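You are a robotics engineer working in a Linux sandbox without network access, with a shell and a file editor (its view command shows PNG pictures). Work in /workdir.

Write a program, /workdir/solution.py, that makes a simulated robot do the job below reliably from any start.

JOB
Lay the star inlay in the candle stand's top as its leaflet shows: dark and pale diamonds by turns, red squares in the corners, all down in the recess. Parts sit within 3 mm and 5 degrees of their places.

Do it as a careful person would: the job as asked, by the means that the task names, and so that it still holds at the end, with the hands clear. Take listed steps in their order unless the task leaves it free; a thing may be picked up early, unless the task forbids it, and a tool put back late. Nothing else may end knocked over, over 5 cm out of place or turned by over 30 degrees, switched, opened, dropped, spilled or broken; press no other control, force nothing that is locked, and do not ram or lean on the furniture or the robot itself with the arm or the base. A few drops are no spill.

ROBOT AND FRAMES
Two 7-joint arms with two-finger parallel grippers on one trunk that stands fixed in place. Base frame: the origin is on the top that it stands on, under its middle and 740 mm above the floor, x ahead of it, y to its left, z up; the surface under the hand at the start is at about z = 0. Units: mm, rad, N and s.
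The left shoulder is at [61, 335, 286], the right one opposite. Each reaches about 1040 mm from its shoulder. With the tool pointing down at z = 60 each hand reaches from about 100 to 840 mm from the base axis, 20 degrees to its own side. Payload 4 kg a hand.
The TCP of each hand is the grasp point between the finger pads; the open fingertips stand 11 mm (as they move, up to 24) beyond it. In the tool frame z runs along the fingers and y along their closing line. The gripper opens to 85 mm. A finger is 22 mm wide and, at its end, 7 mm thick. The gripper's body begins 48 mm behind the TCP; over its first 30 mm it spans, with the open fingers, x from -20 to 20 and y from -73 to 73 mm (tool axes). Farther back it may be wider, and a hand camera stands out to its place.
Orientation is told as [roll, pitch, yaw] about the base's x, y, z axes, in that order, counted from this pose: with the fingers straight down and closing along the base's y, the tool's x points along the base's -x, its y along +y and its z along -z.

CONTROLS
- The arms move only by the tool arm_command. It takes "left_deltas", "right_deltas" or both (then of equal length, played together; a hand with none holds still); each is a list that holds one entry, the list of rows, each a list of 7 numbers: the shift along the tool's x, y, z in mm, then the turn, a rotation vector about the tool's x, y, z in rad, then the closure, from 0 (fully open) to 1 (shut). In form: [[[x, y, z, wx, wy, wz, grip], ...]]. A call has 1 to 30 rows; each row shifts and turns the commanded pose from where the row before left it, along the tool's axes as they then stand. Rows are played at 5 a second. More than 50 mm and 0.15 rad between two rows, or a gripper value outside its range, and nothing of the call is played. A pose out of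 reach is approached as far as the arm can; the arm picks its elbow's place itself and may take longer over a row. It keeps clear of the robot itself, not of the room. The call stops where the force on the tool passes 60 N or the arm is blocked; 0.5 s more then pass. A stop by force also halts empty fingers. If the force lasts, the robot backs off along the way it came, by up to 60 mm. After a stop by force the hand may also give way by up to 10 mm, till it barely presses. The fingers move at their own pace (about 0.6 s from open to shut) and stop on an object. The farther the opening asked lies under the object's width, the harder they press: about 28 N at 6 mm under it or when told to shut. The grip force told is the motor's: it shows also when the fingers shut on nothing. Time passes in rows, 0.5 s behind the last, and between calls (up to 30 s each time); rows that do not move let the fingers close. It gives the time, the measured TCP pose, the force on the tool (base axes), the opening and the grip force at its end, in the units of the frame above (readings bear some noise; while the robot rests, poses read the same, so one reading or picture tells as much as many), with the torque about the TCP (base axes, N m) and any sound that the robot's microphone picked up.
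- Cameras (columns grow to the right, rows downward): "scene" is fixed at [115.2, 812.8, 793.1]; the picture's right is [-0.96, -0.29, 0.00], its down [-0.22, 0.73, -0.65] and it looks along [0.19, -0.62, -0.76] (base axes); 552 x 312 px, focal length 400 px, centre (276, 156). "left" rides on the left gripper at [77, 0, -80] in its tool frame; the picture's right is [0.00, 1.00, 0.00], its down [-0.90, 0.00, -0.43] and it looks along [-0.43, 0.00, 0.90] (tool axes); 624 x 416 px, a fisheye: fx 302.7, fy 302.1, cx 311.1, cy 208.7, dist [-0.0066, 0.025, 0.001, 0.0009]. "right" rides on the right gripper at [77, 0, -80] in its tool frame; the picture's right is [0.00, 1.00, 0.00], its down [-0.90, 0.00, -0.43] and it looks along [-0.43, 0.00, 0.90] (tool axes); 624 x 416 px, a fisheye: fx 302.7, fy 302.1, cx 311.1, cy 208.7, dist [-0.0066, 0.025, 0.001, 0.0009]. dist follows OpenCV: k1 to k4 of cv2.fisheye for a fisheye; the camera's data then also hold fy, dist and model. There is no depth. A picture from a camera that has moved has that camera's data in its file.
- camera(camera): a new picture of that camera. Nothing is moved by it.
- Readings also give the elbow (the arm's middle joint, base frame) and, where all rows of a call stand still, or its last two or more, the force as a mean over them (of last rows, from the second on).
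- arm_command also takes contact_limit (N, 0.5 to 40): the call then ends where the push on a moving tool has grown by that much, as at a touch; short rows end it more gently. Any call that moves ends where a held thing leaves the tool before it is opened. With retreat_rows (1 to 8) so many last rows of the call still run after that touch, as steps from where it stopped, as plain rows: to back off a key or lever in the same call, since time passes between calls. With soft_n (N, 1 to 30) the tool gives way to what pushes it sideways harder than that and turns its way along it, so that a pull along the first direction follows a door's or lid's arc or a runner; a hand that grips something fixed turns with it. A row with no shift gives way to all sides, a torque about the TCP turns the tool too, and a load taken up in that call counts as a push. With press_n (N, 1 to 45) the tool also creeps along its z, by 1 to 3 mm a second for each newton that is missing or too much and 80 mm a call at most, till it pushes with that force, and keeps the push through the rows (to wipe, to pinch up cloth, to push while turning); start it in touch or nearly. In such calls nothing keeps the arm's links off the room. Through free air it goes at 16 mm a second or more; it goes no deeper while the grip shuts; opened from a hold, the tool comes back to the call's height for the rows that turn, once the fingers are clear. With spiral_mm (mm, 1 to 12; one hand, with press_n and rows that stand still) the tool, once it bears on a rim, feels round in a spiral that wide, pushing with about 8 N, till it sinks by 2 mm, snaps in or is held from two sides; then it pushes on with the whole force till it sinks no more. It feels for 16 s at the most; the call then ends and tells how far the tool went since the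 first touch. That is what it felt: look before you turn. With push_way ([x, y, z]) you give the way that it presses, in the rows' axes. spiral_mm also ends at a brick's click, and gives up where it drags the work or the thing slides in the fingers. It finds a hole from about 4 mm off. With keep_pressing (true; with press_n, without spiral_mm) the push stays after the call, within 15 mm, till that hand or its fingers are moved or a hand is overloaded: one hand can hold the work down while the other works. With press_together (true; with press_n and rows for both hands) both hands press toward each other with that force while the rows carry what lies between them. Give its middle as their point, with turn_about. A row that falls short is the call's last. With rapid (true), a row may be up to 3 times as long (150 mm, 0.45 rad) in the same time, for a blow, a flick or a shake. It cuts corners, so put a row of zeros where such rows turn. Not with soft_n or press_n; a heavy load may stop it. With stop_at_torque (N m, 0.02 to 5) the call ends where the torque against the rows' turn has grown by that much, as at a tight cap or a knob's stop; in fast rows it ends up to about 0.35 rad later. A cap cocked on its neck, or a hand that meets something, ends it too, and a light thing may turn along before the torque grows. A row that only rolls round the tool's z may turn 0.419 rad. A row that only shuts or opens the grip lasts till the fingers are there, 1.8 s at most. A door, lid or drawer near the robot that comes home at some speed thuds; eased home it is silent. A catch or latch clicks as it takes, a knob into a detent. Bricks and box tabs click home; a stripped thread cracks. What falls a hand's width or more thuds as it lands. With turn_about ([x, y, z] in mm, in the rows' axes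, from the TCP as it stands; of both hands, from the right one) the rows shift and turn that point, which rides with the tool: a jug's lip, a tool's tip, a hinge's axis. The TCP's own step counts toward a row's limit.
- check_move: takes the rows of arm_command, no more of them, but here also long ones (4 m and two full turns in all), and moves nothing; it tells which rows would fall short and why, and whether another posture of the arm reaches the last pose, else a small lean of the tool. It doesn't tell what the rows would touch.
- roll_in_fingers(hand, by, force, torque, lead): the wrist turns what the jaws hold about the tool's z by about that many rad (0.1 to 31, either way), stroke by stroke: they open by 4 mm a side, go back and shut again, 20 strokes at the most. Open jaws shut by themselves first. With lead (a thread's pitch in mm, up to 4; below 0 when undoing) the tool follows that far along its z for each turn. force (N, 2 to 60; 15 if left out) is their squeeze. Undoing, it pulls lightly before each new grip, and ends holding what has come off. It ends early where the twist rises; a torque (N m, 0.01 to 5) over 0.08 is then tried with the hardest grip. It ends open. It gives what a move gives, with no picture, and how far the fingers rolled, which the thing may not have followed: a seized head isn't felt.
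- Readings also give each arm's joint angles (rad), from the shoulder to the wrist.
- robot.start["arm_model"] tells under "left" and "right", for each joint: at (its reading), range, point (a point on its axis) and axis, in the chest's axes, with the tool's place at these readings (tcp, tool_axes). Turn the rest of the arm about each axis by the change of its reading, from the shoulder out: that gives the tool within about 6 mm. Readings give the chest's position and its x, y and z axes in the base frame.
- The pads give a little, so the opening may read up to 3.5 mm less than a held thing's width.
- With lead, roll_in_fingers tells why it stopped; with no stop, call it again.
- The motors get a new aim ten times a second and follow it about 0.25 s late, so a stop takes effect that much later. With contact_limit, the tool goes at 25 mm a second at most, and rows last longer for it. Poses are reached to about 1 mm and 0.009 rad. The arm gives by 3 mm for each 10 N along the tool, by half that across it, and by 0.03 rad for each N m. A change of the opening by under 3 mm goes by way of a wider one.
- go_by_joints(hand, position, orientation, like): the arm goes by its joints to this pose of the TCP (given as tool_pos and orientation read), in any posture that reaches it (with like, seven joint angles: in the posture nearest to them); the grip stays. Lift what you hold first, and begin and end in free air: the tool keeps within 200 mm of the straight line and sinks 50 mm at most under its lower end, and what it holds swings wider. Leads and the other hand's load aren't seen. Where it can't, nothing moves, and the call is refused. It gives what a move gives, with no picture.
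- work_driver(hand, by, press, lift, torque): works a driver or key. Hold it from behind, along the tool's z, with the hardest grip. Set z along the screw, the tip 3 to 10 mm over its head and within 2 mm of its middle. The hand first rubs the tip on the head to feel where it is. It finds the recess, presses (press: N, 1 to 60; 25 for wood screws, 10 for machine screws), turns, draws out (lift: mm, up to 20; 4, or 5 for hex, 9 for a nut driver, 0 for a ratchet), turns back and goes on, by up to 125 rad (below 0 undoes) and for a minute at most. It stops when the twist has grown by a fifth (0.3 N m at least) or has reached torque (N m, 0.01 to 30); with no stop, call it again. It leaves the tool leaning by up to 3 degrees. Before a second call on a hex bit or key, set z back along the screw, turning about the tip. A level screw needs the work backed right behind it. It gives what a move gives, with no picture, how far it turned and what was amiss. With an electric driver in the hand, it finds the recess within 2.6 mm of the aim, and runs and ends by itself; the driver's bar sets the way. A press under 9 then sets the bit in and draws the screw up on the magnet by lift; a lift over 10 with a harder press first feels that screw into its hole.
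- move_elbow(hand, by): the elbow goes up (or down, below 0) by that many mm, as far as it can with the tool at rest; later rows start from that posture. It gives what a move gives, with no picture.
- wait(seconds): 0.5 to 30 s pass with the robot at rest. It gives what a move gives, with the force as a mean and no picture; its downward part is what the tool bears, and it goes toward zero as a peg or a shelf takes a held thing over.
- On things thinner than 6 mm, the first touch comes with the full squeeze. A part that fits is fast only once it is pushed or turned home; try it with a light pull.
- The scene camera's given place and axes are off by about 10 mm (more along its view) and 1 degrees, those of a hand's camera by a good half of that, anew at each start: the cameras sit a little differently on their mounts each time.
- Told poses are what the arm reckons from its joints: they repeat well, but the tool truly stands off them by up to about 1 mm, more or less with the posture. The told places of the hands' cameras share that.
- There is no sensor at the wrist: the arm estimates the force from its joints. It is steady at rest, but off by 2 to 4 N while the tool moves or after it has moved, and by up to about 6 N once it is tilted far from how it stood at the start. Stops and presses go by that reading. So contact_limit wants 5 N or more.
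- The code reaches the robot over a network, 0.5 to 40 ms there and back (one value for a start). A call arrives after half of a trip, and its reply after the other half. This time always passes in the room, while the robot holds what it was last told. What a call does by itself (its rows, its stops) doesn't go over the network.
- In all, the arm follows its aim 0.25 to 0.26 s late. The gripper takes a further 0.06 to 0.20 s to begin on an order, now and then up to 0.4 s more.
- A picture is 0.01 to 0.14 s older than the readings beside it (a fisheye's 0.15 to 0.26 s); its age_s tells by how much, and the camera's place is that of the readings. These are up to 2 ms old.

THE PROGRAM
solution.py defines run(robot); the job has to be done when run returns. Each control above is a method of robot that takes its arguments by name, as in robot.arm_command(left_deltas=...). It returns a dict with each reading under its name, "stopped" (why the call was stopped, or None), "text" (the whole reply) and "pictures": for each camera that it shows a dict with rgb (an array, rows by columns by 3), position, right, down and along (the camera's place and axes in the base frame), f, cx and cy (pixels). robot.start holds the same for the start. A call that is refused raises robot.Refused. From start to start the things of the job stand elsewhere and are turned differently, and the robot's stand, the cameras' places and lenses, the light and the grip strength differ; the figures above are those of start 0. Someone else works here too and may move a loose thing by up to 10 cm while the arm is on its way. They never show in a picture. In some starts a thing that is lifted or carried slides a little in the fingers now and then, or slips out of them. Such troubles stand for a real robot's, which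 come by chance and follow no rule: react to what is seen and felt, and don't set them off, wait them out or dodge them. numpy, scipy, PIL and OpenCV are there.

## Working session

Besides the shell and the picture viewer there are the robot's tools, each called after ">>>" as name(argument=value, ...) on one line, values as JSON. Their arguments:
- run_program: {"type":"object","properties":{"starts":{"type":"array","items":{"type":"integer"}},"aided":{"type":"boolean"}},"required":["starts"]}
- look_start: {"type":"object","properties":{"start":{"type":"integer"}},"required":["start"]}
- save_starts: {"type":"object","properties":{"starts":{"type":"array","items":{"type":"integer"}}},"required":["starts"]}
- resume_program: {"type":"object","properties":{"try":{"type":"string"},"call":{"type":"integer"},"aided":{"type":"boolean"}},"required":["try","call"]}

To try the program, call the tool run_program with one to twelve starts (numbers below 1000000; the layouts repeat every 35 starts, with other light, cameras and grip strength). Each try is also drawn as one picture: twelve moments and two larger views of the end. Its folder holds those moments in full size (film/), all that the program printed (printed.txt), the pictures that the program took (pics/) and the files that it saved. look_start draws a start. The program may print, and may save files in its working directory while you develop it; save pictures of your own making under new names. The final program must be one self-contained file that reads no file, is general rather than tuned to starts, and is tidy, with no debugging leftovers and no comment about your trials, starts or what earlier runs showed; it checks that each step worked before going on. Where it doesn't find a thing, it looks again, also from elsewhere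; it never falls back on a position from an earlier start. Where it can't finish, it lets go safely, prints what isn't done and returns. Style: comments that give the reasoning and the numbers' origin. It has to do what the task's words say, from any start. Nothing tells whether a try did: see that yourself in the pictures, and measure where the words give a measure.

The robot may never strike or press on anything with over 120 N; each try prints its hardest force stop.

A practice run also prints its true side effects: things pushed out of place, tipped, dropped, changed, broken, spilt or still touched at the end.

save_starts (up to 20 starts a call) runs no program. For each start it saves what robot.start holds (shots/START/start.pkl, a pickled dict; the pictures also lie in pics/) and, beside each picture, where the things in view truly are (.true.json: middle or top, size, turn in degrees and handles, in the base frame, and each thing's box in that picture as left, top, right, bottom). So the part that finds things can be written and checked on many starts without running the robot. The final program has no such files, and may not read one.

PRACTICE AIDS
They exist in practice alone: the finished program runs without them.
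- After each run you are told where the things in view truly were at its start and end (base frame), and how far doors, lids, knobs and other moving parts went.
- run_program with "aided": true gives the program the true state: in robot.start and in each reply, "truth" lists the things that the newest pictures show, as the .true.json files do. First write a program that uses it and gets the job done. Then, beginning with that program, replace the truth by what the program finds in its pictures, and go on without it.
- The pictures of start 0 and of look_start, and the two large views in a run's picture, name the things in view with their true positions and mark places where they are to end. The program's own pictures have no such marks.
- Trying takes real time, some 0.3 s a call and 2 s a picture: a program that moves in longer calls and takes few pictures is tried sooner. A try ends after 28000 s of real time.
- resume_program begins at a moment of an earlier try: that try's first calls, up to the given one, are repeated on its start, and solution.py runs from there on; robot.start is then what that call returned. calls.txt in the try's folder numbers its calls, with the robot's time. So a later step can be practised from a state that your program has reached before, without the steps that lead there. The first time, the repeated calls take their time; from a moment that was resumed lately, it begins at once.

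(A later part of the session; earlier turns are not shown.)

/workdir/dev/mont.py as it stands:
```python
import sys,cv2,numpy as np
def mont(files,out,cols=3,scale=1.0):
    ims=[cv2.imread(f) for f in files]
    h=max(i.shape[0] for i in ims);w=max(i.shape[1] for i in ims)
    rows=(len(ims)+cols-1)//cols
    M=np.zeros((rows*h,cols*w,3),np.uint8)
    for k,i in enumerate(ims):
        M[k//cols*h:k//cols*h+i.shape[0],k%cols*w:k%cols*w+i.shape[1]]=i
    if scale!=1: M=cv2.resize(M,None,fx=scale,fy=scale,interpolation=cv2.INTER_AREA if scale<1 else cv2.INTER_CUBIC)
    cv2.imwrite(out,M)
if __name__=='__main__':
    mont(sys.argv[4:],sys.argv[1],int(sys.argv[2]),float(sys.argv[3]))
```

View /workdir/view/a.png

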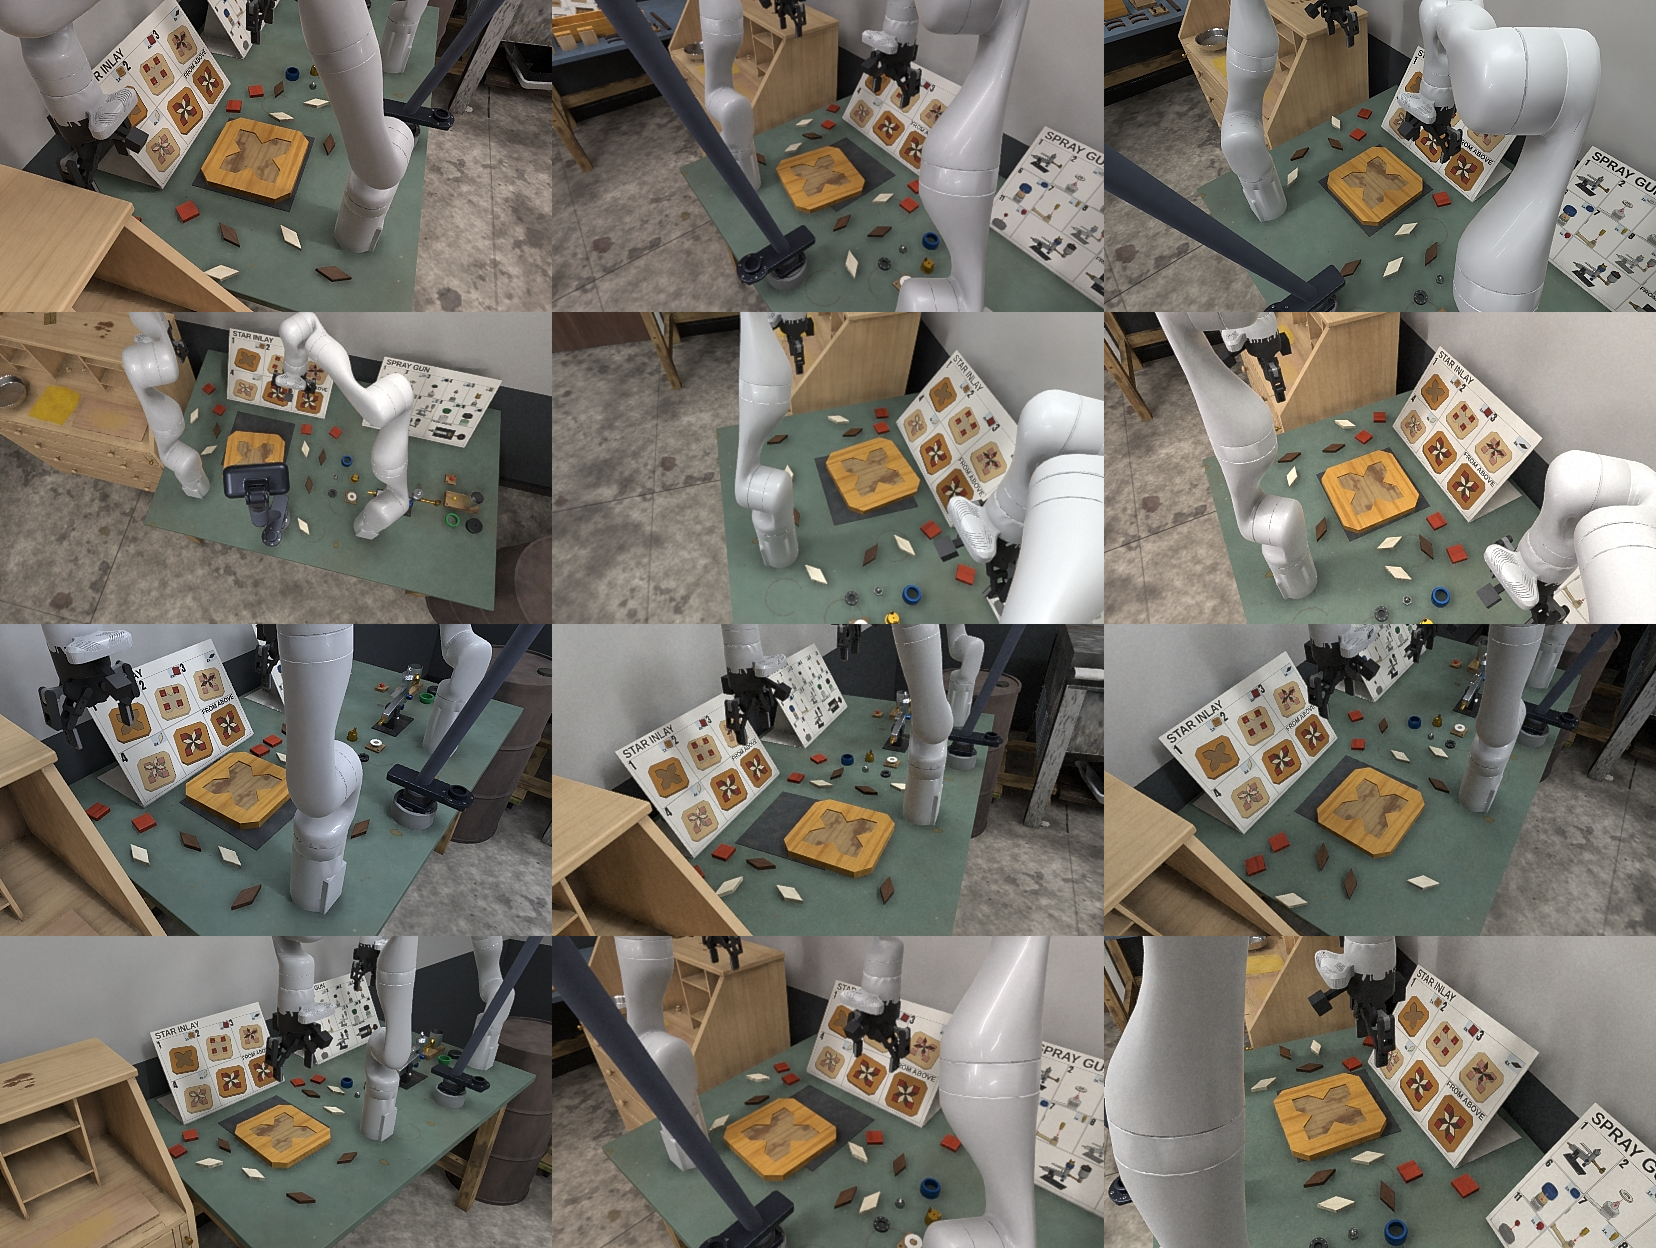

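```bash
cd /workdir; python3 dev/mont.py view/a.png 3 1 $(for s in 0 1 2 3 6 10 11 14 16; do echo shots/$s/pics/000_right.png; done); python3 dev/mont.py view/b.png 3 1 $(for s in 4 5 7 8 9 13 15 25 30; do echo shots/$s/pics/000_left.png; done)
cat > dev/summ2.py <<'E'
import json,pickle,glob
import numpy as np
for s in range(40):
    th={}
    for c in ['scene','left','right']:
        for t in json.load(open(f'shots/{s}/pics/000_{c}.true.json'))['things']:
            th[(t['name'],tuple(t.get('centre',t.get('top',[]))))]=t
    top=[t for t in th.values() if t['name']=='candle stand top'][0]
    print(s,'top',top['centre'][:2],top['yaw'],top['tilt'],' '.join('%s(%d,%d,%d)'%(t['name'][0],*t['centre'][:2],t['yaw']) for t in th.values() if 'diamond' in t['name'] or 'square' in t['name']))
    for t in th.values():
        if 'size' not in t: print('   ',t)
E
python3 dev/summ2.py
```

```text
0 top [340.0, 195.0] -90.0 0 w(86,440,-177) h(195,386,145) w(325,421,149) h(309,510,-159) w(173,85,-83) h(245,-61,23) w(367,-88,-90) h(324,27,2) p(547,468,-170) p(439,394,50) p(468,27,-76) p(430,-56,-62)
1 top [256.0, 205.0] 168.0 0 w(153,402,-89) h(271,380,-176) w(365,397,-47) h(390,479,-7) w(201,27,9) h(138,-86,-120) w(263,-59,163) h(355,21,167) p(541,492,24) p(456,416,103) p(474,-8,-97) p(399,-44,-88)
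2 top [340.0, 195.0] -90.0 0 w(233,450,6) h(164,379,34) w(348,413,96) h(411,496,-104) w(118,31,-1) h(205,-38,-175) w(305,-74,20) h(304,20,170) p(521,469,-153) p(434,399,-78) p(453,26,155) p(490,-119,-7)
3 top [213.0, 144.0] -172.0 0 w(130,413,-13) h(212,331,-44) w(306,327,13) h(347,436,-5) w(166,-89,14) h(1,-103,-133) w(291,-118,3) h(309,-44,18) p(487,418,-117) p(400,344,161) p(398,-29,7) p(413,-149,65)
4 top [370.0, 510.0] -171.0 0 w(116,724,-166) h(123,569,-97) w(365,694,9) h(334,764,-31) w(114,426,97) h(135,243,-56) w(284,260,40) h(380,263,115) p(488,757,-97) p(464,689,-85) p(467,290,20) p(499,151,-37)
5 top [333.0, 493.0] -91.0 0 w(165,715,-179) h(148,638,59) w(303,690,174) h(378,773,133) w(161,436,51) h(286,234,125) w(387,264,88) h(306,316,1) p(496,752,154) p(409,691,-69) p(452,318,-89) p(447,212,-10)
6 top [374.0, 186.0] -87.0 0 w(150,425,-98) h(244,373,-7) w(342,394,-4) h(394,487,-7) w(70,123,-95) h(258,-47,136) w(462,-112,144) h(369,16,-11) p(584,467,100) p(468,421,-102) p(453,26,-99) p(456,-37,-96)
7 top [224.0, 501.0] 88.0 0 w(66,627,97) h(256,717,-12) w(361,662,8) h(389,751,70) w(231,279,-7) h(136,226,179) w(348,222,77) h(370,299,4) p(487,753,59) p(466,663,-90) p(459,294,93) p(443,157,-29)
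8 top [286.0, 514.0] 87.0 0 w(219,717,120) h(75,631,25) w(316,693,121) h(311,818,21) w(166,341,-14) h(222,222,169) w(432,196,-67) h(315,297,-10) p(441,793,145) p(434,716,-28) p(455,315,-62) p(538,201,-125)
9 top [226.0, 564.0] -91.0 0 w(7,702,-149) h(154,738,-164) w(306,723,-5) h(269,800,52) w(30,497,-98) h(294,249,6) w(337,329,-166) h(212,349,21) p(373,840,-86) p(411,772,-111) p(422,310,-20) p(389,239,104)
10 top [243.0, 209.0] -4.0 0 w(148,495,-168) h(171,371,10) w(303,376,-22) h(380,463,-57) w(208,-38,-2) h(229,-87,0) w(366,-73,18) h(332,27,76) p(469,451,159) p(442,380,-99) p(401,26,42) p(514,-132,2)
11 top [319.0, 131.0] -177.0 0 w(272,421,105) h(191,302,18) w(321,326,-8) h(362,410,-94) w(248,-41,12) h(261,-114,-18) w(364,-133,89) h(361,-29,-12) p(527,381,-43) p(437,299,14) p(432,-96,5) p(523,-172,98)
12 top [340.0, 495.0] -90.0 0 w(101,625,32) h(225,661,3) w(362,693,8) h(383,761,2) w(173,336,121) h(268,266,-49) w(364,220,54) h(384,303,12) p(546,763,-127) p(467,716,-64) p(479,253,-80) p(505,170,-12)
13 top [340.0, 495.0] -90.0 0 w(90,710,-90) h(302,754,-110) w(347,675,-5) h(416,762,57) w(168,293,73) h(263,236,105) w(353,255,-143) h(378,340,-166) p(520,787,-62) p(451,655,64) p(470,303,-148) p(433,130,68)
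14 top [290.0, 145.0] -90.0 0 w(170,417,-131) h(168,324,96) w(278,331,-12) h(291,458,-71) w(180,-4,-2) h(179,-64,-13) w(362,-125,131) h(277,-50,5) p(387,424,43) p(408,335,-112) p(391,-38,94) p(447,-157,104)
15 top [340.0, 495.0] -90.0 0 w(100,662,-115) h(243,689,-150) w(354,673,19) h(344,777,78) w(94,407,180) h(188,242,-15) w(416,235,-5) h(309,308,8) p(521,786,-113) p(467,718,-93) p(457,306,-17) p(428,127,135)
16 top [263.0, 144.0] 177.0 0 w(172,389,-13) h(207,318,-12) w(303,315,-164) h(265,421,121) w(224,-29,-24) h(209,-115,-21) w(309,-120,-6) h(319,-44,135) p(368,409,60) p(396,341,-95) p(401,-29,-84) p(445,-204,-171)
17 top [290.0, 545.0] -90.0 0 w(61,747,-80) h(255,745,-121) w(340,737,106) h(236,861,-171) w(34,448,-121) h(212,289,-20) w(305,271,85) h(253,368,-159) p(406,833,46) p(421,713,-103) p(380,361,-11) p(370,264,-104)
18 top [340.0, 195.0] -90.0 0 w(154,405,80) h(238,384,50) w(327,365,0) h(331,456,46) w(237,-18,14) h(115,-6,28) w(445,-170,40) h(397,-36,-93) p(514,476,-69) p(448,395,51) p(482,14,-25) p(460,-62,47)
19 top [340.0, 195.0] -90.0 0 w(156,457,117) h(195,379,-7) w(380,379,-5) h(284,468,3) w(258,11,-4) h(148,43,91) w(331,-32,86) h(419,24,5) p(425,475,-108) p(460,413,-179) p(438,-46,-79) p(427,-171,137)
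20 top [290.0, 145.0] -90.0 0 w(280,439,164) h(74,208,177) w(336,348,142) h(233,354,37) w(83,89,37) h(137,-97,-1) w(266,-121,36) h(296,-43,-7) p(445,419,-124) p(415,314,4) p(379,-45,-83) p(565,-115,-26)
21 top [239.0, 496.0] 85.0 0 w(74,709,-130) h(243,718,-21) w(348,681,137) h(290,786,169) w(215,327,178) h(185,230,-30) w(337,224,5) h(322,328,4) p(457,748,80) p(439,660,-88) p(439,283,177) p(490,161,-140)
22 top [343.0, 201.0] -90.0 0 w(138,433,90) h(164,340,10) w(344,369,-19) h(342,450,37) w(179,32,164) h(220,-61,20) w(381,-69,27) h(372,23,2) p(568,470,120) p(429,435,-154) p(461,10,-79) p(475,-83,3)
23 top [340.0, 195.0] -90.0 0 w(161,437,16) h(268,396,1) w(401,357,6) h(353,486,-173) w(253,-7,3) h(241,-71,-164) w(350,-100,-178) h(366,-2,-3) p(614,496,137) p(430,416,-95) p(450,-34,149) p(540,-122,151)
24 top [340.0, 195.0] -90.0 0 w(244,409,6) h(154,271,-93) w(367,390,177) h(361,475,-104) w(136,95,168) h(274,-71,106) w(213,-6,-93) h(376,4,-12) p(514,475,84) p(449,379,-100) p(463,-16,-162) p(471,-159,34)
25 top [290.0, 545.0] -90.0 0 w(173,840,-142) h(92,669,159) w(262,731,18) h(425,836,-176) w(50,496,-113) h(209,297,-50) w(324,268,-13) h(263,380,1) p(520,816,-37) p(393,712,113) p(419,393,8) p(425,282,-4)
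26 top [340.0, 195.0] -90.0 0 w(33,434,68) h(278,399,-25) w(389,461,145) h(285,509,-36) w(179,1,-9) h(234,-58,179) w(323,-63,-54) h(304,24,-12) p(504,454,-87) p(468,375,-107) p(474,16,-23) p(525,-94,72)
27 top [295.0, 136.0] -89.0 0 w(155,422,-97) h(152,326,-119) w(325,328,3) h(315,393,12) w(108,-55,70) h(245,-121,-86) w(415,-152,171) h(305,-69,112) p(464,431,-64) p(419,333,48) p(372,-92,-94) p(512,-141,-34)
28 top [340.0, 195.0] -90.0 0 w(145,365,79) h(86,226,81) w(332,374,7) h(354,440,-7) w(148,48,6) h(256,-57,1) w(465,-119,38) h(329,45,2) p(442,478,-76) p(456,411,8) p(473,27,1) p(342,-28,35)
29 top [350.0, 192.0] -90.0 0 w(137,404,-83) h(257,393,-19) w(369,361,2) h(344,476,-175) w(230,8,2) h(226,-64,-6) w(452,-92,85) h(347,-13,-34) p(449,462,173) p(450,387,112) p(458,10,-48) p(537,-141,-6)
30 top [284.0, 443.0] -88.0 0 w(29,608,-27) h(204,628,-10) w(303,642,-1) h(290,720,66) w(207,272,9) h(87,239,-21) w(286,183,58) h(309,282,0) p(408,736,6) p(409,657,-93) p(405,273,-88) p(369,200,110)
31 top [293.0, 538.0] -88.0 0 w(102,735,179) h(74,662,15) w(323,721,-11) h(267,821,-152) w(34,432,93) h(226,287,-52) w(365,235,-81) h(328,354,169) p(485,813,51) p(414,721,-68) p(421,350,18) p(466,231,-31)
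32 top [290.0, 545.0] -90.0 0 w(56,738,41) h(97,606,177) w(277,758,57) h(137,732,-102) w(80,436,56) h(177,285,151) w(277,282,21) h(200,363,-168) p(353,812,-5) p(404,722,-90) p(347,371,-92) p(362,238,-171)
33 top [290.0, 445.0] -90.0 0 w(52,558,53) h(196,654,50) w(303,648,-22) h(318,712,-173) w(69,407,-5) h(89,195,23) w(287,174,-79) h(287,267,-135) p(479,706,22) p(407,657,-78) p(391,202,-168) p(462,127,-123)
    {'name': 'right pull-out support', 'centre': [349.0, 862.0, -54.0], 'handles': [[122.0, 862.0, -50.0]], 'moves': 'slides', 'axis': [-1.0, 0.0, 0.0], 'now': 0.0, 'shut_open': [0.0, 260.0]}
34 top [289.0, 554.0] -92.0 0 w(89,784,-19) h(108,714,-166) w(326,735,3) h(216,755,-2) w(39,452,-178) h(199,278,1) w(401,257,-16) h(264,360,-168) p(407,800,180) p(417,731,-103) p(400,356,19) p(486,253,152)
35 top [340.0, 195.0] -90.0 0 w(86,440,-177) h(195,386,145) w(325,421,149) h(309,510,-159) w(173,85,-83) h(245,-61,23) w(367,-88,-90) h(324,27,2) p(547,468,-170) p(439,394,50) p(468,27,-76) p(430,-56,-62)
36 top [256.0, 205.0] 168.0 0 w(153,402,-89) h(271,380,-176) w(365,397,-47) h(390,479,-7) w(201,27,9) h(138,-86,-120) w(263,-59,163) h(355,21,167) p(541,492,24) p(456,416,103) p(474,-8,-97) p(399,-44,-88)
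37 top [340.0, 195.0] -90.0 0 w(233,450,6) h(164,379,34) w(348,413,96) h(411,496,-104) w(118,31,-1) h(205,-38,-175) w(305,-74,20) h(304,20,170) p(521,469,-153) p(434,399,-78) p(453,26,155) p(490,-119,-7)
38 top [213.0, 144.0] -172.0 0 w(130,413,-13) h(212,331,-44) w(306,327,13) h(347,436,-5) w(166,-89,14) h(1,-103,-133) w(291,-118,3) h(309,-44,18) p(487,418,-117) p(400,344,161) p(398,-29,7) p(413,-149,65)
39 top [370.0, 510.0] -171.0 0 w(116,724,-166) h(123,569,-97) w(365,694,9) h(334,764,-31) w(114,426,97) h(135,243,-56) w(284,260,40) h(380,263,115) p(488,757,-97) p(464,689,-85) p(467,290,20) p(499,151,-37)
```

View /workdir/view/a.png

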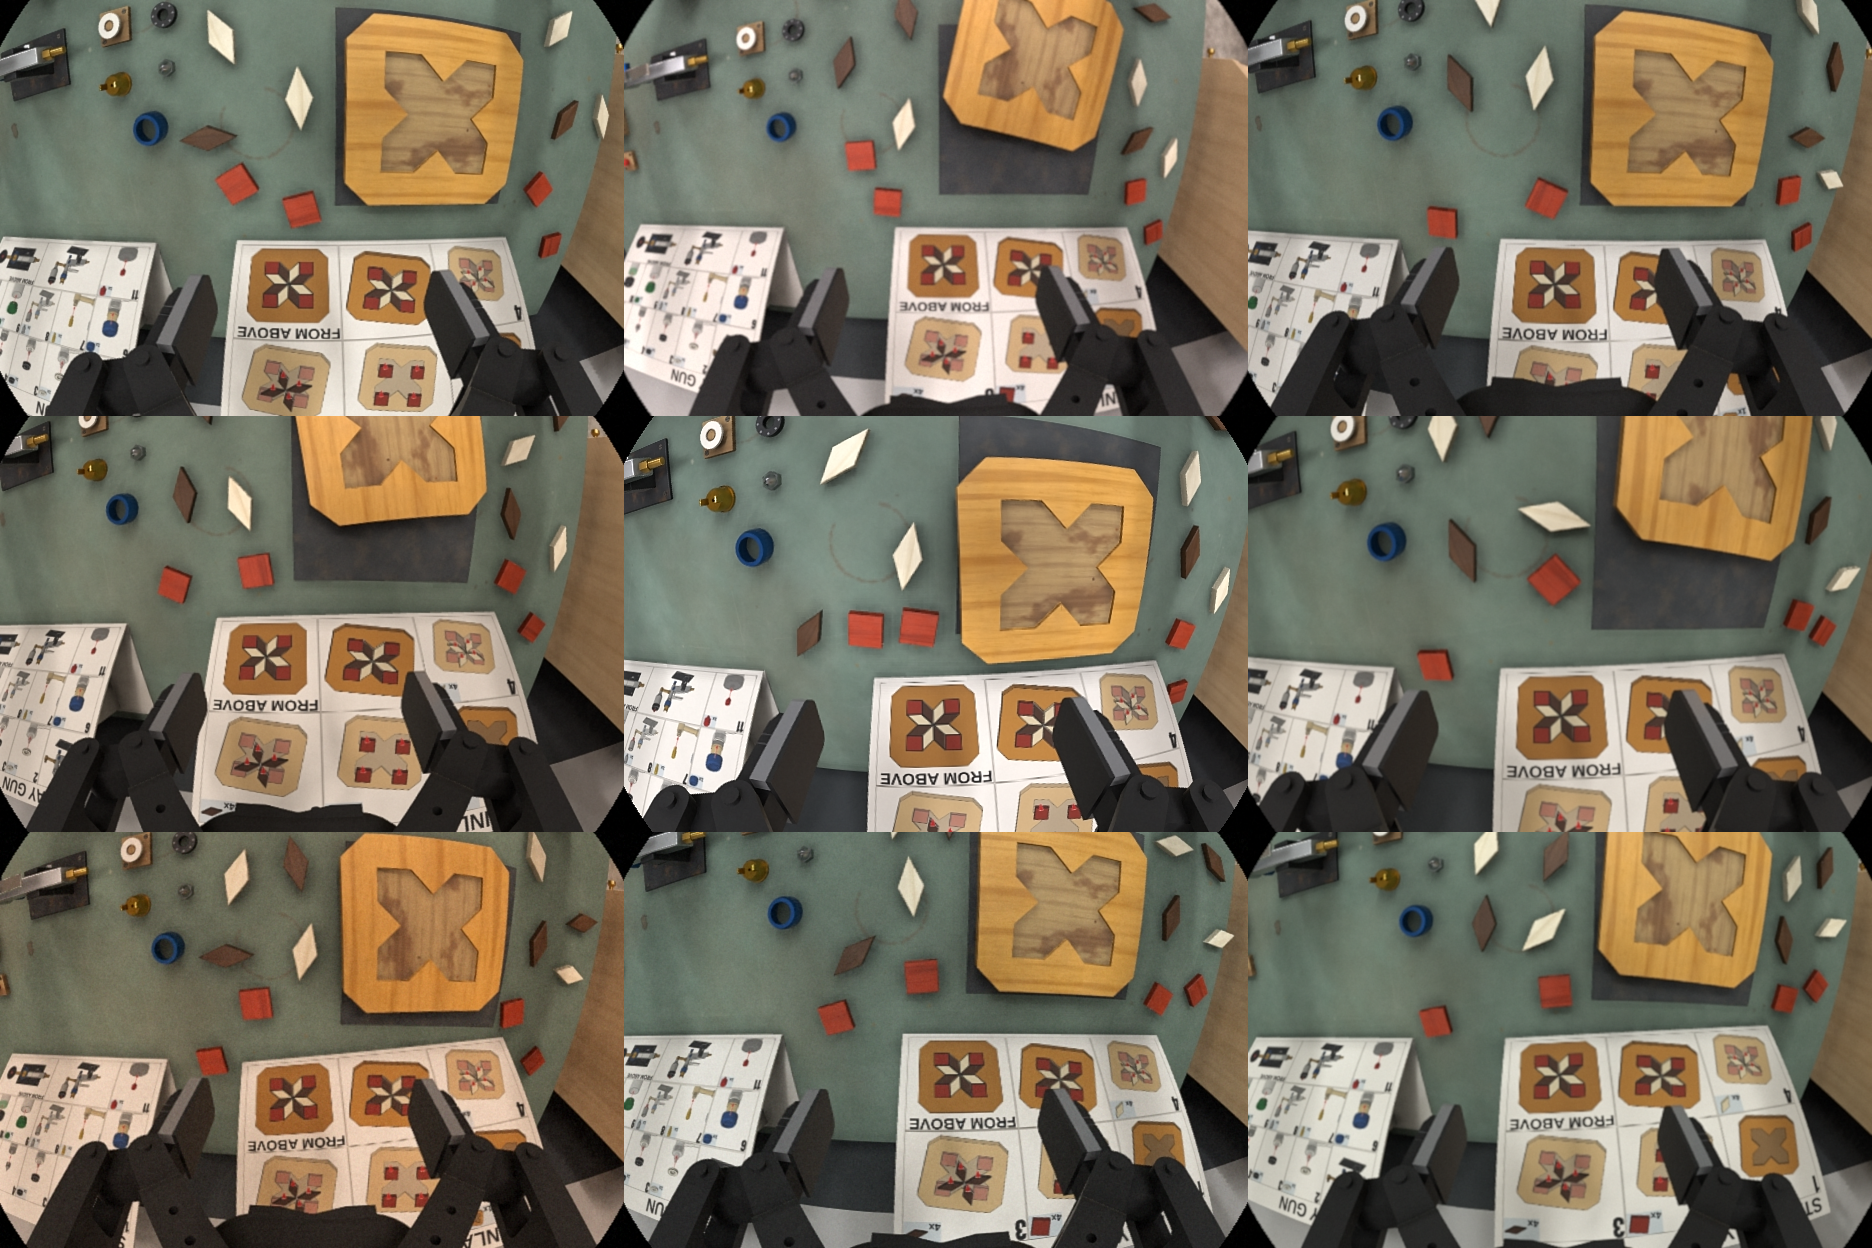

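```bash
cd /workdir; cat > dev/explib.py <<'E'
import numpy as np, time, pickle
from scipy.spatial.transform import Rotation as Rot
R0=np.diag([-1.,1,-1])
def rpy2R(o): return Rot.from_euler('xyz',o).as_matrix()@R0
def R2rpy(R): return Rot.from_matrix(R@R0).as_euler('xyz')
class B:
    def __init__(s,robot):
        s.r=robot; s.last=robot.start; s.grip={'left':0.,'right':0.}
    def pose(s,h): return np.array(s.last[h+'_tool_pos']),rpy2R(s.last[h+'_orientation'])
    def rows(s,h,p,R,step=40,ang=0.14,grip=None):
        p0,Ra=s.pose(h)
        rv=Rot.from_matrix(Ra.T@R).as_rotvec()
        n=int(max(1,np.ceil(np.linalg.norm(np.array(p)-p0)/step),np.ceil(np.linalg.norm(rv)/ang)))
        g=s.grip[h] if grip is None else grip
        s.grip[h]=g
        out=[];Rc=Ra
        for i in range(n):
            out.append([*map(float,Rc.T@(np.array(p)-p0)/n),*map(float,rv/n),g])
            Rc=Rc@Rot.from_rotvec(rv/n).as_matrix()
        return out
    def move(s,h,p,o,step=40,grip=None,**kw):
        R=rpy2R(o) if np.size(o)==3 else o
        rows=s.rows(h,p,R,step,grip=grip)
        for i in range(0,len(rows),30):
            t=time.time()
            s.last=s.r.arm_command(**{h+'_deltas':[rows[i:i+30]]},**kw)
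        l=s.last
        print(h,'->',np.round(p,1),'got',l[h+'_tool_pos'],l[h+'_orientation'],'F',l[h+'_force'],'w',l[h+'_width'],l[h+'_finger_force'],'stop',l['stopped'],'t',l['t'],'pics',list(l.get('pictures',{})), 'real %.1f'%(time.time()-t))
        return l
E
cat > dev/e1.py <<'E'
def run(robot):
    b=B(robot)
    print([m for m in dir(robot) if not m.startswith('_')])
    l=b.move('right',[340,150,260],[0,0,0]); print(l['text'])
    t=time.time(); c=robot.camera(camera='right'); print(c['text'],list(c.keys()),time.time()-t)
    # leaflet
    b.move('right',[400,140,200],[0,-0.9,0]); robot.camera(camera='right')
    b.move('right',[440,140,150],[0,-0.9,0]); robot.camera(camera='right')
    b.move('right',[340,195,200],[0,0,0]); robot.camera(camera='right')
    b.move('right',[340,195,120],[0,0,0]); robot.camera(camera='right')
    b.move('right',[380,195,120],[0,0.43,0]); robot.camera(camera='right')
    b.move('right',[340,195,70],[0,0,0],grip=1); robot.camera(camera='right')
    b.move('right',[340,195,50],[0,0,0]);
    l=b.move('right',[340,195,25],[0,0,0],step=1,contact_limit=6); print(l['text'])
    l=robot.wait(seconds=0.5); print(l['text']); robot.camera(camera='right')
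    b.move('right',[340,195,60],[0,0,0]);
    b.move('right',[340,110,55],[0,0,0]);
    l=b.move('right',[340,110,30],[0,0,0],step=1,contact_limit=6)
    l=robot.wait(seconds=0.5); print(l['text'])
    b.move('right',[340,110,60],[0,0,0]);
    b.move('right',[250,20,60],[0,0,0]);
    b.move('right',[250,20,35],[0,0,0]);
    l=b.move('right',[250,20,8],[0,0,0],step=1,contact_limit=6)
    l=robot.wait(seconds=0.5); print(l['text'])
    b.move('right',[250,20,150],[0,0,0]);
    for g in [0,0.2,0.4,0.5,0.6,0.7,0.8,0.9]:
        b.move('right',[250,20,150],[0,0,0],grip=g)
    c=robot.check_move(left_deltas=[[[300,-50,0,0,0,0,0],[0,0,230,0,0,0,0]]]); print(c)
E
cat dev/explib.py dev/e1.py > solution.py
```

```text
(no output)
```

>>> run_program(starts=[0], aided=true)

```text
start 0: the program ran to its end; ended at 38 s after 37 calls; force stops 0; side effects: none; picture: runs/003_start0/film.png
truly, at the start (base frame, mm): candle stand top middle [340.0, 195.0, 14.0], turned -90.0 degrees; walnut diamond middle [86.0, 440.0, 7.0], turned -177.0 degrees; holly diamond middle [195.0, 386.0, 7.0], turned 145.0 degrees; walnut diamond middle [325.0, 421.0, 7.0], turned 149.0 degrees; holly diamond middle [309.0, 510.0, 7.0], turned -159.0 degrees; walnut diamond middle [173.0, 85.0, 7.0], turned -83.0 degrees; holly diamond middle [245.0, -61.0, 7.0], turned 23.0 degrees; walnut diamond middle [367.0, -88.0, 7.0], turned -90.0 degrees; holly diamond middle [324.0, 27.0, 7.0], turned 2.0 degrees; padauk square middle [547.0, 468.0, 7.0], turned -170.0 degrees; padauk square middle [439.0, 394.0, 7.0], turned 50.0 degrees; padauk square middle [468.0, 27.0, 7.0], turned -76.0 degrees; padauk square middle [430.0, -56.0, 7.0], turned -62.0 degrees; inlay leaflet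 middle [616.0, 141.0, 133.0], turned -91.0 degrees; retaining ring middle [347.0, -165.0, 12.0], turned -90.0 degrees; fluid nozzle middle [273.0, -135.0, 11.0], turned -90.0 degrees
truly, at the end (base frame, mm): candle stand top middle [340.0, 195.0, 14.0], turned -90.0 degrees; walnut diamond middle [86.0, 440.0, 7.0], turned -177.0 degrees; holly diamond middle [195.0, 386.0, 7.0], turned 145.0 degrees; walnut diamond middle [325.0, 421.0, 7.0], turned 149.0 degrees; holly diamond middle [309.0, 510.0, 7.0], turned -159.0 degrees; walnut diamond middle [173.0, 85.0, 7.0], turned -83.0 degrees; holly diamond middle [245.0, -61.0, 7.0], turned 23.0 degrees; walnut diamond middle [367.0, -88.0, 7.0], turned -90.0 degrees; holly diamond middle [324.0, 27.0, 7.0], turned 2.0 degrees; padauk square middle [547.0, 468.0, 7.0], turned -170.0 degrees; padauk square middle [439.0, 394.0, 7.0], turned 50.0 degrees; padauk square middle [468.0, 27.0, 7.0], turned -76.0 degrees; padauk square middle [430.0, -56.0, 7.0], turned -62.0 degrees; fluid nozzle middle [273.0, -135.0, 11.0], turned -90.0 degrees; air baffle middle [205.0, -135.0, 5.0], turned -90.0 degrees; retaining ring middle [347.0, -165.0, 12.0], turned -90.0 degrees
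truly, parts that move: right pull-out support slides from 0 (shut) to 260 (open) mm: 0 at the start, 0 to 0 on the way, 0 at the end
base axes)', 'left hand would fall short': 'row 2 (row 2: joint 4 at its end (1 is at the shoulder); short by 102.0 mm and 0.0 rad; no clear posture reaches the last pose from here; it does with the tool turned by [-0.262, 0.0, 0.0] rad about the base axes)', 'truth': [{'name': 'candle stand top', 'centre': [340.0, 195.0, 14.0], 'size': [230.0, 230.0, 21.0], 'yaw': -90.0, 'tilt': 0, 'foot_top_z': [3.0, 24.0]}, {'name': 'walnut diamond', 'centre': [86.0, 440.0, 7.0], 'size': [76.0, 32.0, 13.0], 'yaw': -177.0, 'tilt': 0, 'foot_top_z': [0.0, 13.0]}, {'name': 'holly diamond', 'centre': [195.0, 386.0, 7.0], 'size': [76.0, 32.0, 13.0], 'yaw': 145.0, 'tilt': 0, 'foot_top_z': [0.0, 13.0]}, {'name': 'walnut diamond', 'centre': [325.0, 421.0, 7.0], 'size': [76.0, 32.0, 13.0], 'yaw': 149.0, 'tilt': 0, 'foot_top_z': [0.0, 13.0]}, {'name': 'holly diamond', 'centre': [309.0, 510.0, 7.0], 'size': [76.0, 32.0, 13.0], 'yaw': -159.0, 'tilt': 0, 'foot_top_z': [0.0, 13.0]}, {'name': 'walnut diamond', 'centre': [173.0, 85.0, 7.0], 'size': [76.0, 32.0, 13.0], 'yaw': -83.0, 'tilt': 0, 'foot_top_z': [0.0, 13.0]}, {'name': 'holly diamond', 'centre': [245.0, -61.0, 7.0], 'size': [76.0, 32.0, 13.0], 'yaw': 23.0, 'tilt': 0, 'foot_top_z': [0.0, 13.0]}, {'name': 'walnut diamond', 'centre': [367.0, -88.0, 7.0], 'size': [76.0, 32.0, 13.0], 'yaw': -90.0, 'tilt': 0, 'foot_top_z': [0.0, 13.0]}, {'name': 'holly diamond', 'centre': [324.0, 27.0, 7.0], 'size': [76.0, 32.0, 13.0], 'yaw': 2.0, 'tilt': 0, 'foot_top_z': [0.0, 13.0]}, {'name': 'padauk square', 'centre': [547.0, 468.0, 7.0], 'size': [41.0, 41.0, 13.0], 'yaw': -170.0, 'tilt': 0, 'foot_top_z': [0.0, 13.0]}, {'name': 'padauk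 square', 'centre': [439.0, 394.0, 7.0], 'size': [41.0, 41.0, 13.0], 'yaw': 50.0, 'tilt': 0, 'foot_top_z': [0.0, 13.0]}, {'name': 'padauk square', 'centre': [468.0, 27.0, 7.0], 'size': [41.0, 41.0, 13.0], 'yaw': -76.0, 'tilt': 0, 'foot_top_z': [0.0, 13.0]}, {'name': 'padauk square', 'centre': [430.0, -56.0, 7.0], 'size': [41.0, 41.0, 13.0], 'yaw': -62.0, 'tilt': 0, 'foot_top_z': [0.0, 13.0]}, {'name': 'fluid nozzle', 'centre': [273.0, -135.0, 11.0], 'size': [19.0, 22.0, 22.0], 'yaw': -90.0, 'tilt': 0, 'foot_top_z': [0.0, 23.0]}, {'name': 'retaining ring', 'centre': [347.0, -165.0, 12.0], 'size': [44.0, 44.0, 24.0], 'yaw': -90.0, 'tilt': 0, 'foot_top_z': [0.0, 24.0]}, {'name': 'air cap', 'centre': [283.0, -208.0, 18.0], 'size': [33.0, 33.0, 35.0], 'yaw': -90.0, 'tilt': 0, 'foot_top_z': [0.0, 35.0]}], 'pictures': {}}
```

```bash
cd /workdir; ls runs/003_start0 runs/003_start0/*/; cut -c1-420 runs/003_start0/printed.txt; head -50 runs/003_start0/calls.txt | cut -c1-200
```

```text
runs/003_start0:
calls.txt
film
film.png
pics
printed.txt
solution.py

runs/003_start0/film/:
00_0s.png
01_6s.png
02_6s.png
03_13s.png
04_19s.png
05_19s.png
06_26s.png
07_26s.png
08_32s.png
09_38s.png
10_38s.png
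11_38s.png

runs/003_start0/pics/:
000_left.json
000_left.png
000_right.json
000_right.png
000_scene.json
000_scene.png
002_right.json
002_right.png
004_right.json
004_right.png
006_right.json
006_right.png
009_right.json
009_right.png
011_right.json
011_right.png
013_right.json
013_right.png
015_right.json
015_right.png
020_right.json
020_right.png
['Refused', 'start']
right -> [340 150 260] got [339.7, 150.5, 259.6] [-0.002, 0.0, -0.002] F [1.9, 0.2, 0.5] w 85.1 0.1 stop None t 1.3 pics [] real 1.3
t: 1.3
left_tool_pos: [497.2, 495.5, 259.9]
left_orientation: [0.002, -0.003, -0.002]
left_force: [1.2, -0.1, -0.3]
left_ft_torque: [-0.02, 0.17, -0.07]
left_width: 85.1
left_finger_force: 0.0
left_joint angles: [0.122, 0.475, 0.752, 1.506, -0.332, 1.288, -2.473]
left_elbow: [254.8, 313.0, 658.0]
right_tool_pos: [339.7, 150.5, 259.6]
right_orientation: [-0.002, 0.0, -0.002]
right_force: [1.9, 0.2, 0.5]
right_ft_torque: [0.27, 0.27, 0.19]
right_width: 85.1
right_finger_force: 0.1
right_joint angles: [1.025, 0.628, -0.033, 1.126, 0.021, 1.388, 2.084]
right_elbow: [193.1, -121.0, 626.1]
right joints allow a turn about the tool's z of: [5.76, -1.222]
chest position: [0.1, -0.1, 285.9]
chest axes: [[1.0, 0.0001, 0.0], [-0.0001, 1.0, 0.0], [0.0, 0.0, 1.0]]
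taken ['stopped', 'text', 'taken', 'truth', 'pictures'] 2.8831212520599365
right -> [400 140 200] got [400.1, 140.2, 200.4] [0.002, -0.899, 0.0] F [2.9, -2.1, 1.9] w 85.1 0.0 stop None t 3.2 pics [] real 1.7
right -> [440 140 150] got [440.4, 139.9, 149.7] [-0.002, -0.904, 0.002] F [1.8, -2.8, 1.6] w 85.1 0.1 stop None t 4.1 pics [] real 0.9
right -> [340 195 200] got [340.0, 194.9, 201.1] [0.009, 0.0, 0.004] F [2.4, -2.0, 0.7] w 85.1 0.2 stop None t 6.2 pics [] real 1.9
right -> [340 195 120] got [340.0, 194.8, 119.7] [-0.005, 0.007, -0.007] F [1.6, -0.6, 0.7] w 85.1 0.1 stop None t 7.3 pics [] real 1.1
right -> [380 195 120] got [379.6, 195.3, 121.0] [0.0, 0.428, 0.003] F [1.8, -0.4, 1.0] w 85.1 0.0 stop None t 8.6 pics [] real 1.6
right -> [340 195  70] got [341.5, 194.6, 69.3] [-0.002, -0.003, 0.0] F [1.0, -0.8, -0.5] w 0.0 22.6 stop None t 9.9 pics [] real 1.5
right -> [340 195  50] got [338.3, 195.2, 49.7] [-0.002, -0.002, 0.002] F [2.2, -0.1, 1.2] w 0.0 23.1 stop None t 10.7 pics [] real 0.9
right -> [340 195  25] got [339.1, 195.3, 43.1] [-0.004, -0.002, 0.002] F [0.8, -0.3, 1.5] w 0.0 22.6 stop stopped in row 12 (right hand): the force on the tool changed by as much as was asked; the commanded pose now lies on the row's line, as far along as the tool got t 13.5 pics [] real 2.9
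t: 13.5
left_tool_pos: [497.2, 495.4, 259.9]
left_orientation: [0.002, -0.003, -0.002]
left_force: [1.5, 1.1, 0.1]
left_ft_torque: [-0.21, 0.15, 0.0]
left_width: 85.1
left_finger_force: 0.0
left_joint angles: [0.122, 0.475, 0.752, 1.506, -0.332, 1.288, -2.473]
left_elbow: [255.1, 313.1, 658.1]
right_tool_pos: [339.1, 195.3, 43.1]
right_orientation: [-0.004, -0.002, 0.002]
right_force: [0.8, -0.3, 1.5]
right_ft_torque: [0.2, 0.26, -0.01]
right_width: 0.0
right_finger_force: 22.6
right_joint angles: [1.002, 0.948, -0.159, 1.248, 0.162, 0.962, 1.953]
right_elbow: [247.9, -46.1, 532.1]
right joints allow a turn about the tool's z of: [5.76, -1.571]
chest position: [0.1, -0.1, 285.9]
chest axes: [[1.0, 0.0, 0.0], [0.0, 1.0, 0.0], [0.0, 0.0, 1.0]]
stopped in row 12 (right hand): the force on the tool changed by as much as was asked; the commanded pose now lies on the row's line, as far along as the tool got
t: 14.5
left_tool_pos: [497.2, 495.4, 259.9]
left_orientation: [0.002, -0.003, -0.002]
left_force: [1.1, 1.0, -0.2]
left_mean force: [1.35, 1.08, -0.06]
left_ft_torque: [-0.2, 0.1, 0.01]
left_width: 85.1
left_finger_force: 0.1
left_joint angles: [0.122, 0.475, 0.752, 1.506, -0.332, 1.288, -2.473]
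left_elbow: [255.1, 313.1, 658.1]
right_tool_pos: [339.1, 195.4, 43.1]
right_orientation: [-0.002, -0.002, 0.002]
right_force: [1.0, -0.4, 1.5]
right_mean force: [0.93, -0.37, 1.37]
right_ft_torque: [0.28, 0.32, -0.03]
right_width: 0.0
right_finger_force: 22.6
right_joint angles: [1.002, 0.948, -0.159, 1.248, 0.162, 0.96, 1.953]
right_elbow: [247.9, -46.1, 532.1]
chest position: [0.1, -0.1, 285.9]
chest axes: [[1.0, 0.0, 0.0], [0.0, 1.0, 0.0], [0.0, 0.0, 1.0]]
right -> [340 195  60] got [340.7, 194.4, 60.0] [0.005, 0.002, 0.0] F [0.6, 0.0, 2.2] w 0.0 22.7 stop None t 15.2 pics [] real 0.9
right -> [340 110  55] got [339.7, 110.3, 55.2] [0.003, -0.004, 0.0] F [2.1, -1.0, 0.1] w 0.0 22.4 stop None t 16.3 pics [] real 1.6
right -> [340 110  30] got [339.2, 110.2, 48.0] [-0.004, 0.005, 0.0] F [1.7, -1.2, 1.8] w 0.0 22.6 stop stopped in row 11 (right hand): the force on the tool changed by as much as was asked; the commanded pose now lies on the row's line, as far along as the tool got t 18.9 pics [] real 3.7
t: 19.9
left_tool_pos: [497.2, 495.4, 259.9]
left_orientation: [0.002, -0.003, -0.002]
left_force: [2.9, -0.1, 1.1]
left_mean force: [3.08, -0.22, 0.8]
left_ft_torque: [-0.02, 0.51, 0.01]
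left_width: 85.1
left_finger_force: 0.0
left_joint angles: [0.122, 0.475, 0.752, 1.506, -0.332, 1.288, -2.473]
left_elbow: [254.9, 313.1, 658.0]
right_tool_pos: [339.4, 110.3, 48.0]
right_orientation: [-0.002, 0.003, 0.0]
right_force: [2.1, -1.1, 1.0]
right_mean force: [2.07, -1.17, 1.21]
right_ft_torque: [0.17, 0.4, 0.04]
right_width: 0.0
right_finger_force: 22.9
right_joint angles: [0.888, 0.81, -0.188, 1.555, 0.188, 0.799, 1.99]
right_elbow: [256.0, -98.1, 577.1]
chest position: [0.1, -0.1, 285.9]
chest axes: [[1.0, 0.0, 0.0], [0.0, 1.0, 0.0], [0.0, 0.0, 1.0]]
right -> [340 110  60] got [340.1, 110.0, 59.9] [0.0, -0.005, 0.0] F [2.0, -0.9, 1.0] w 0.0 22.5 stop None t 20.6 pics [] real 1.0
right -> [250  20  60] got [249.7, 20.1, 60.4] [0.002, 0.0, 0.0] F [1.3, -0.2, 1.1] w 0.0 22.5 stop None t 21.9 pics [] real 1.4
right -> [250  20  35] got [249.9, 19.9, 34.6] [-0.002, 0.004, 0.0] F [0.9, -1.1, 2.1] w 0.0 22.7 stop None t 22.6 pics [] real 0.9
right -> [250  20   8] got [250.4, 20.3, 24.0] [-0.002, 0.002, 0.0] F [-0.2, -0.3, 3.0] w 0.0 22.9 stop stopped in row 14 (right hand): the force on the tool changed by as much as was asked; the commanded pose now lies on the row's line, as far along as the tool got t 25.9 pics [] real 3.3
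t: 26.9
left_tool_pos: [497.2, 495.4, 259.9]
left_orientation: [0.002, -0.003, -0.002]
left_force: [2.8, 1.4, -0.1]
left_mean force: [2.51, 1.58, 0.03]
left_ft_torque: [-0.23, 0.54, -0.07]
left_width: 85.1
left_finger_force: 0.0
left_joint angles: [0.122, 0.475, 0.752, 1.506, -0.332, 1.288, -2.473]
left_elbow: [254.9, 313.0, 658.0]
right_tool_pos: [250.5, 20.3, 24.0]
right_orientation: [-0.002, 0.002, 0.0]
right_force: [-0.2, -0.3, 2.7]
right_mean force: [-0.16, -0.23, 2.83]
right_ft_torque: [-0.01, -0.1, -0.05]
right_width: 0.0
right_finger_force: 22.3
right_joint angles: [0.942, 0.681, -0.178, 2.012, 0.244, 0.471, 1.841]
right_elbow: [219.9, -120.0, 612.9]
chest position: [0.1, -0.1, 285.9]
chest axes: [[1.0, 0.0, 0.0], [0.0, 1.0, 0.0], [0.0, 0.0, 1.0]]
right -> [250  20 150] got [250.3, 19.4, 150.2] [0.002, -0.002, 0.0] F [1.5, -0.2, 1.0] w 0.0 22.8 stop None t 28.4 pics [] real 1.7
right -> [250  20 150] got [249.4, 20.6, 150.0] [0.002, 0.0, -0.002] F [1.4, 0.1, 0.7] w 85.1 0.0 stop None t 29.6 pics [] real 1.0
right -> [250  20 150] got [249.7, 19.8, 150.3] [0.002, -0.002, -0.002] F [1.4, 0.3, 0.9] w 68.3 0.0 stop None t 30.8 pics [] real 1.2
right -> [250  20 150] got [250.2, 20.1, 149.8] [0.002, -0.002, -0.002] F [1.0, 0.3, 0.6] w 51.3 0.0 stop None t 32.0 pics [] real 1.1
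right -> [250  20 150] got [250.7, 19.1, 149.9] [-0.005, 0.001, 0.005] F [1.8, -0.2, -0.2] w 42.3 0.1 stop None t 33.2 pics [] real 1.7
right -> [250  20 150] got [249.1, 20.5, 150.0] [-0.005, 0.002, -0.004] F [1.8, 0.7, 0.6] w 34.5 0.1 stop None t 34.4 pics [] real 1.2
right -> [250  20 150] got [250.4, 19.9, 149.7] [0.004, 0.0, 0.002] F [2.6, 1.4, 0.8] w 25.3 0.0 stop None t 35.6 pics [] real 1.1
right -> [250  20 150] got [250.4, 19.9, 149.7] [0.004, 0.0, 0.002] F [2.6, 1.4, 1.0] w 17.2 0.1 stop None t 36.8 pics [] real 1.1
right -> [250  20 150] got [249.5, 20.3, 150.7] [-0.005, -0.003, 0.002] F [2.2, 1.6, 0.4] w 8.5 0.1 stop None t 38.0 pics [] real 1.3
{'stopped': None, 'text': 'left hand would fall short: row 2 (row 2: joint 4 at its end (1 is at the shoulder); short by 102.0 mm and 0.0 rad; no clear posture reaches the last pose from here; it does with the tool turned by [-0.262, 0.0, 0.0] rad about the base axes)', 'left hand would fall short': 'row 2 (row 2: joint 4 at its end (1 is at the shoulder); short by 102.0 mm and 0.0 rad; no clear posture reaches the l
1 1.3 s arm_command
2 1.3 s camera
3 3.2 s arm_command
4 3.2 s camera
5 4.1 s arm_command
6 4.1 s camera
7 6.2 s arm_command
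8 6.2 s camera
9 7.3 s arm_command
10 7.3 s camera
11 8.6 s arm_command
12 8.6 s camera
13 9.9 s arm_command
14 9.9 s camera
15 10.7 s arm_command
16 13.5 s arm_command
17 14.5 s wait
18 14.5 s camera
19 15.2 s arm_command
20 16.3 s arm_command
21 18.9 s arm_command
22 19.9 s wait
23 20.6 s arm_command
24 21.9 s arm_command
25 22.6 s arm_command
26 25.9 s arm_command
27 26.9 s wait
28 28.4 s arm_command
29 29.6 s arm_command
30 30.8 s arm_command
31 32.0 s arm_command
32 33.2 s arm_command
33 34.4 s arm_command
34 35.6 s arm_command
35 36.8 s arm_command
36 38.0 s arm_command
37 38.0 s check_move
```

View /workdir/runs/003_start0/film.png

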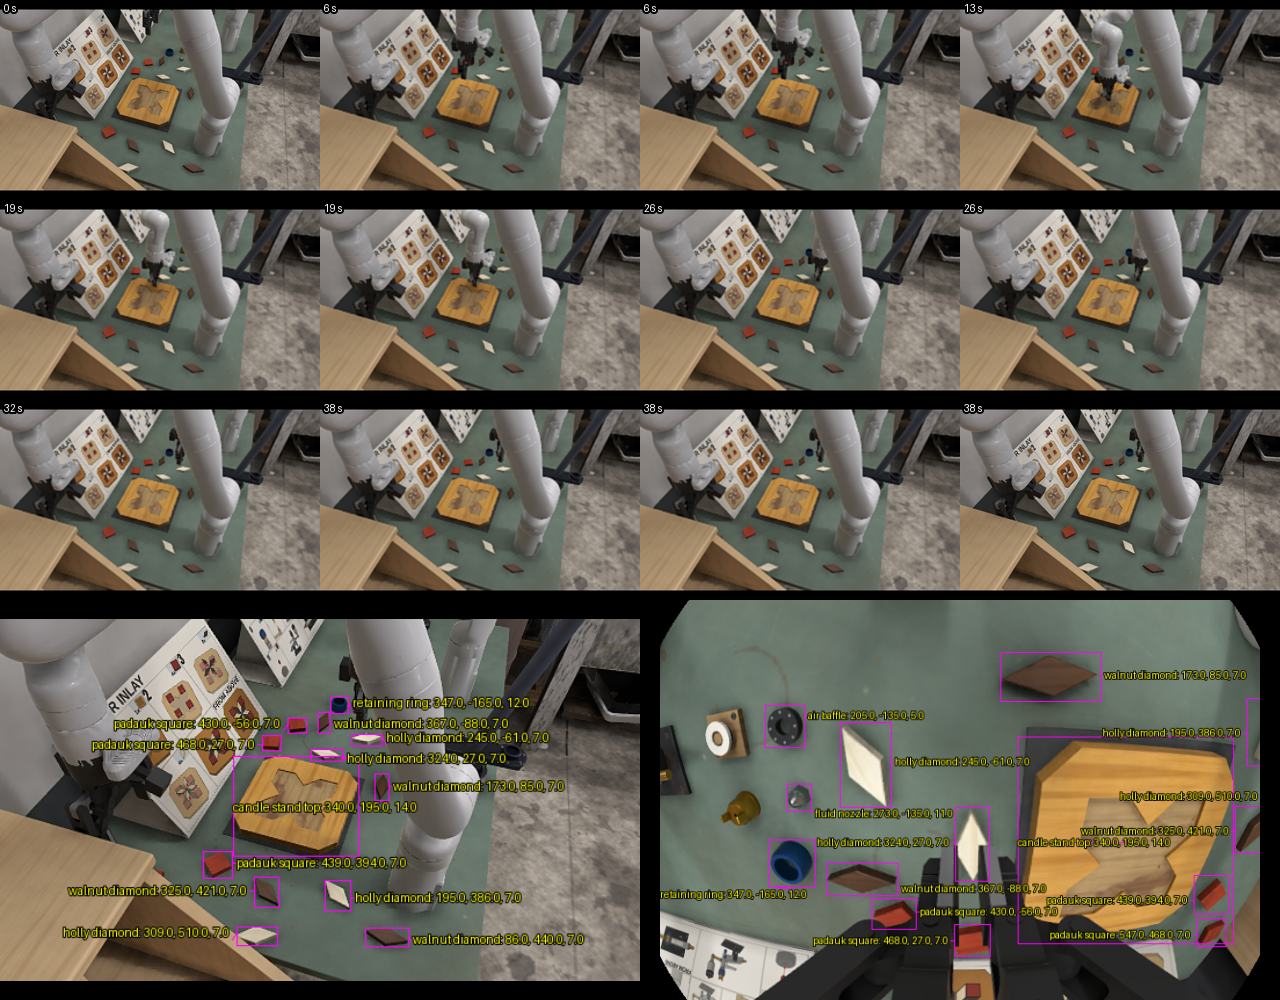

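```bash
cd /workdir; python3 -c "
import cv2,numpy as np
p='runs/003_start0/pics/'
a=cv2.imread(p+'004_right.png')[::-1,::-1];b=cv2.imread(p+'006_right.png')[::-1,::-1]
cv2.imwrite('view/a.png',cv2.resize(np.hstack([a,b]),None,fx=1.6,fy=1.6,interpolation=cv2.INTER_CUBIC))
"; python3 dev/mont.py view/b.png 2 1.5 runs/003_start0/pics/{009,011,013,015}_right.png
```

```text
(no output)
```

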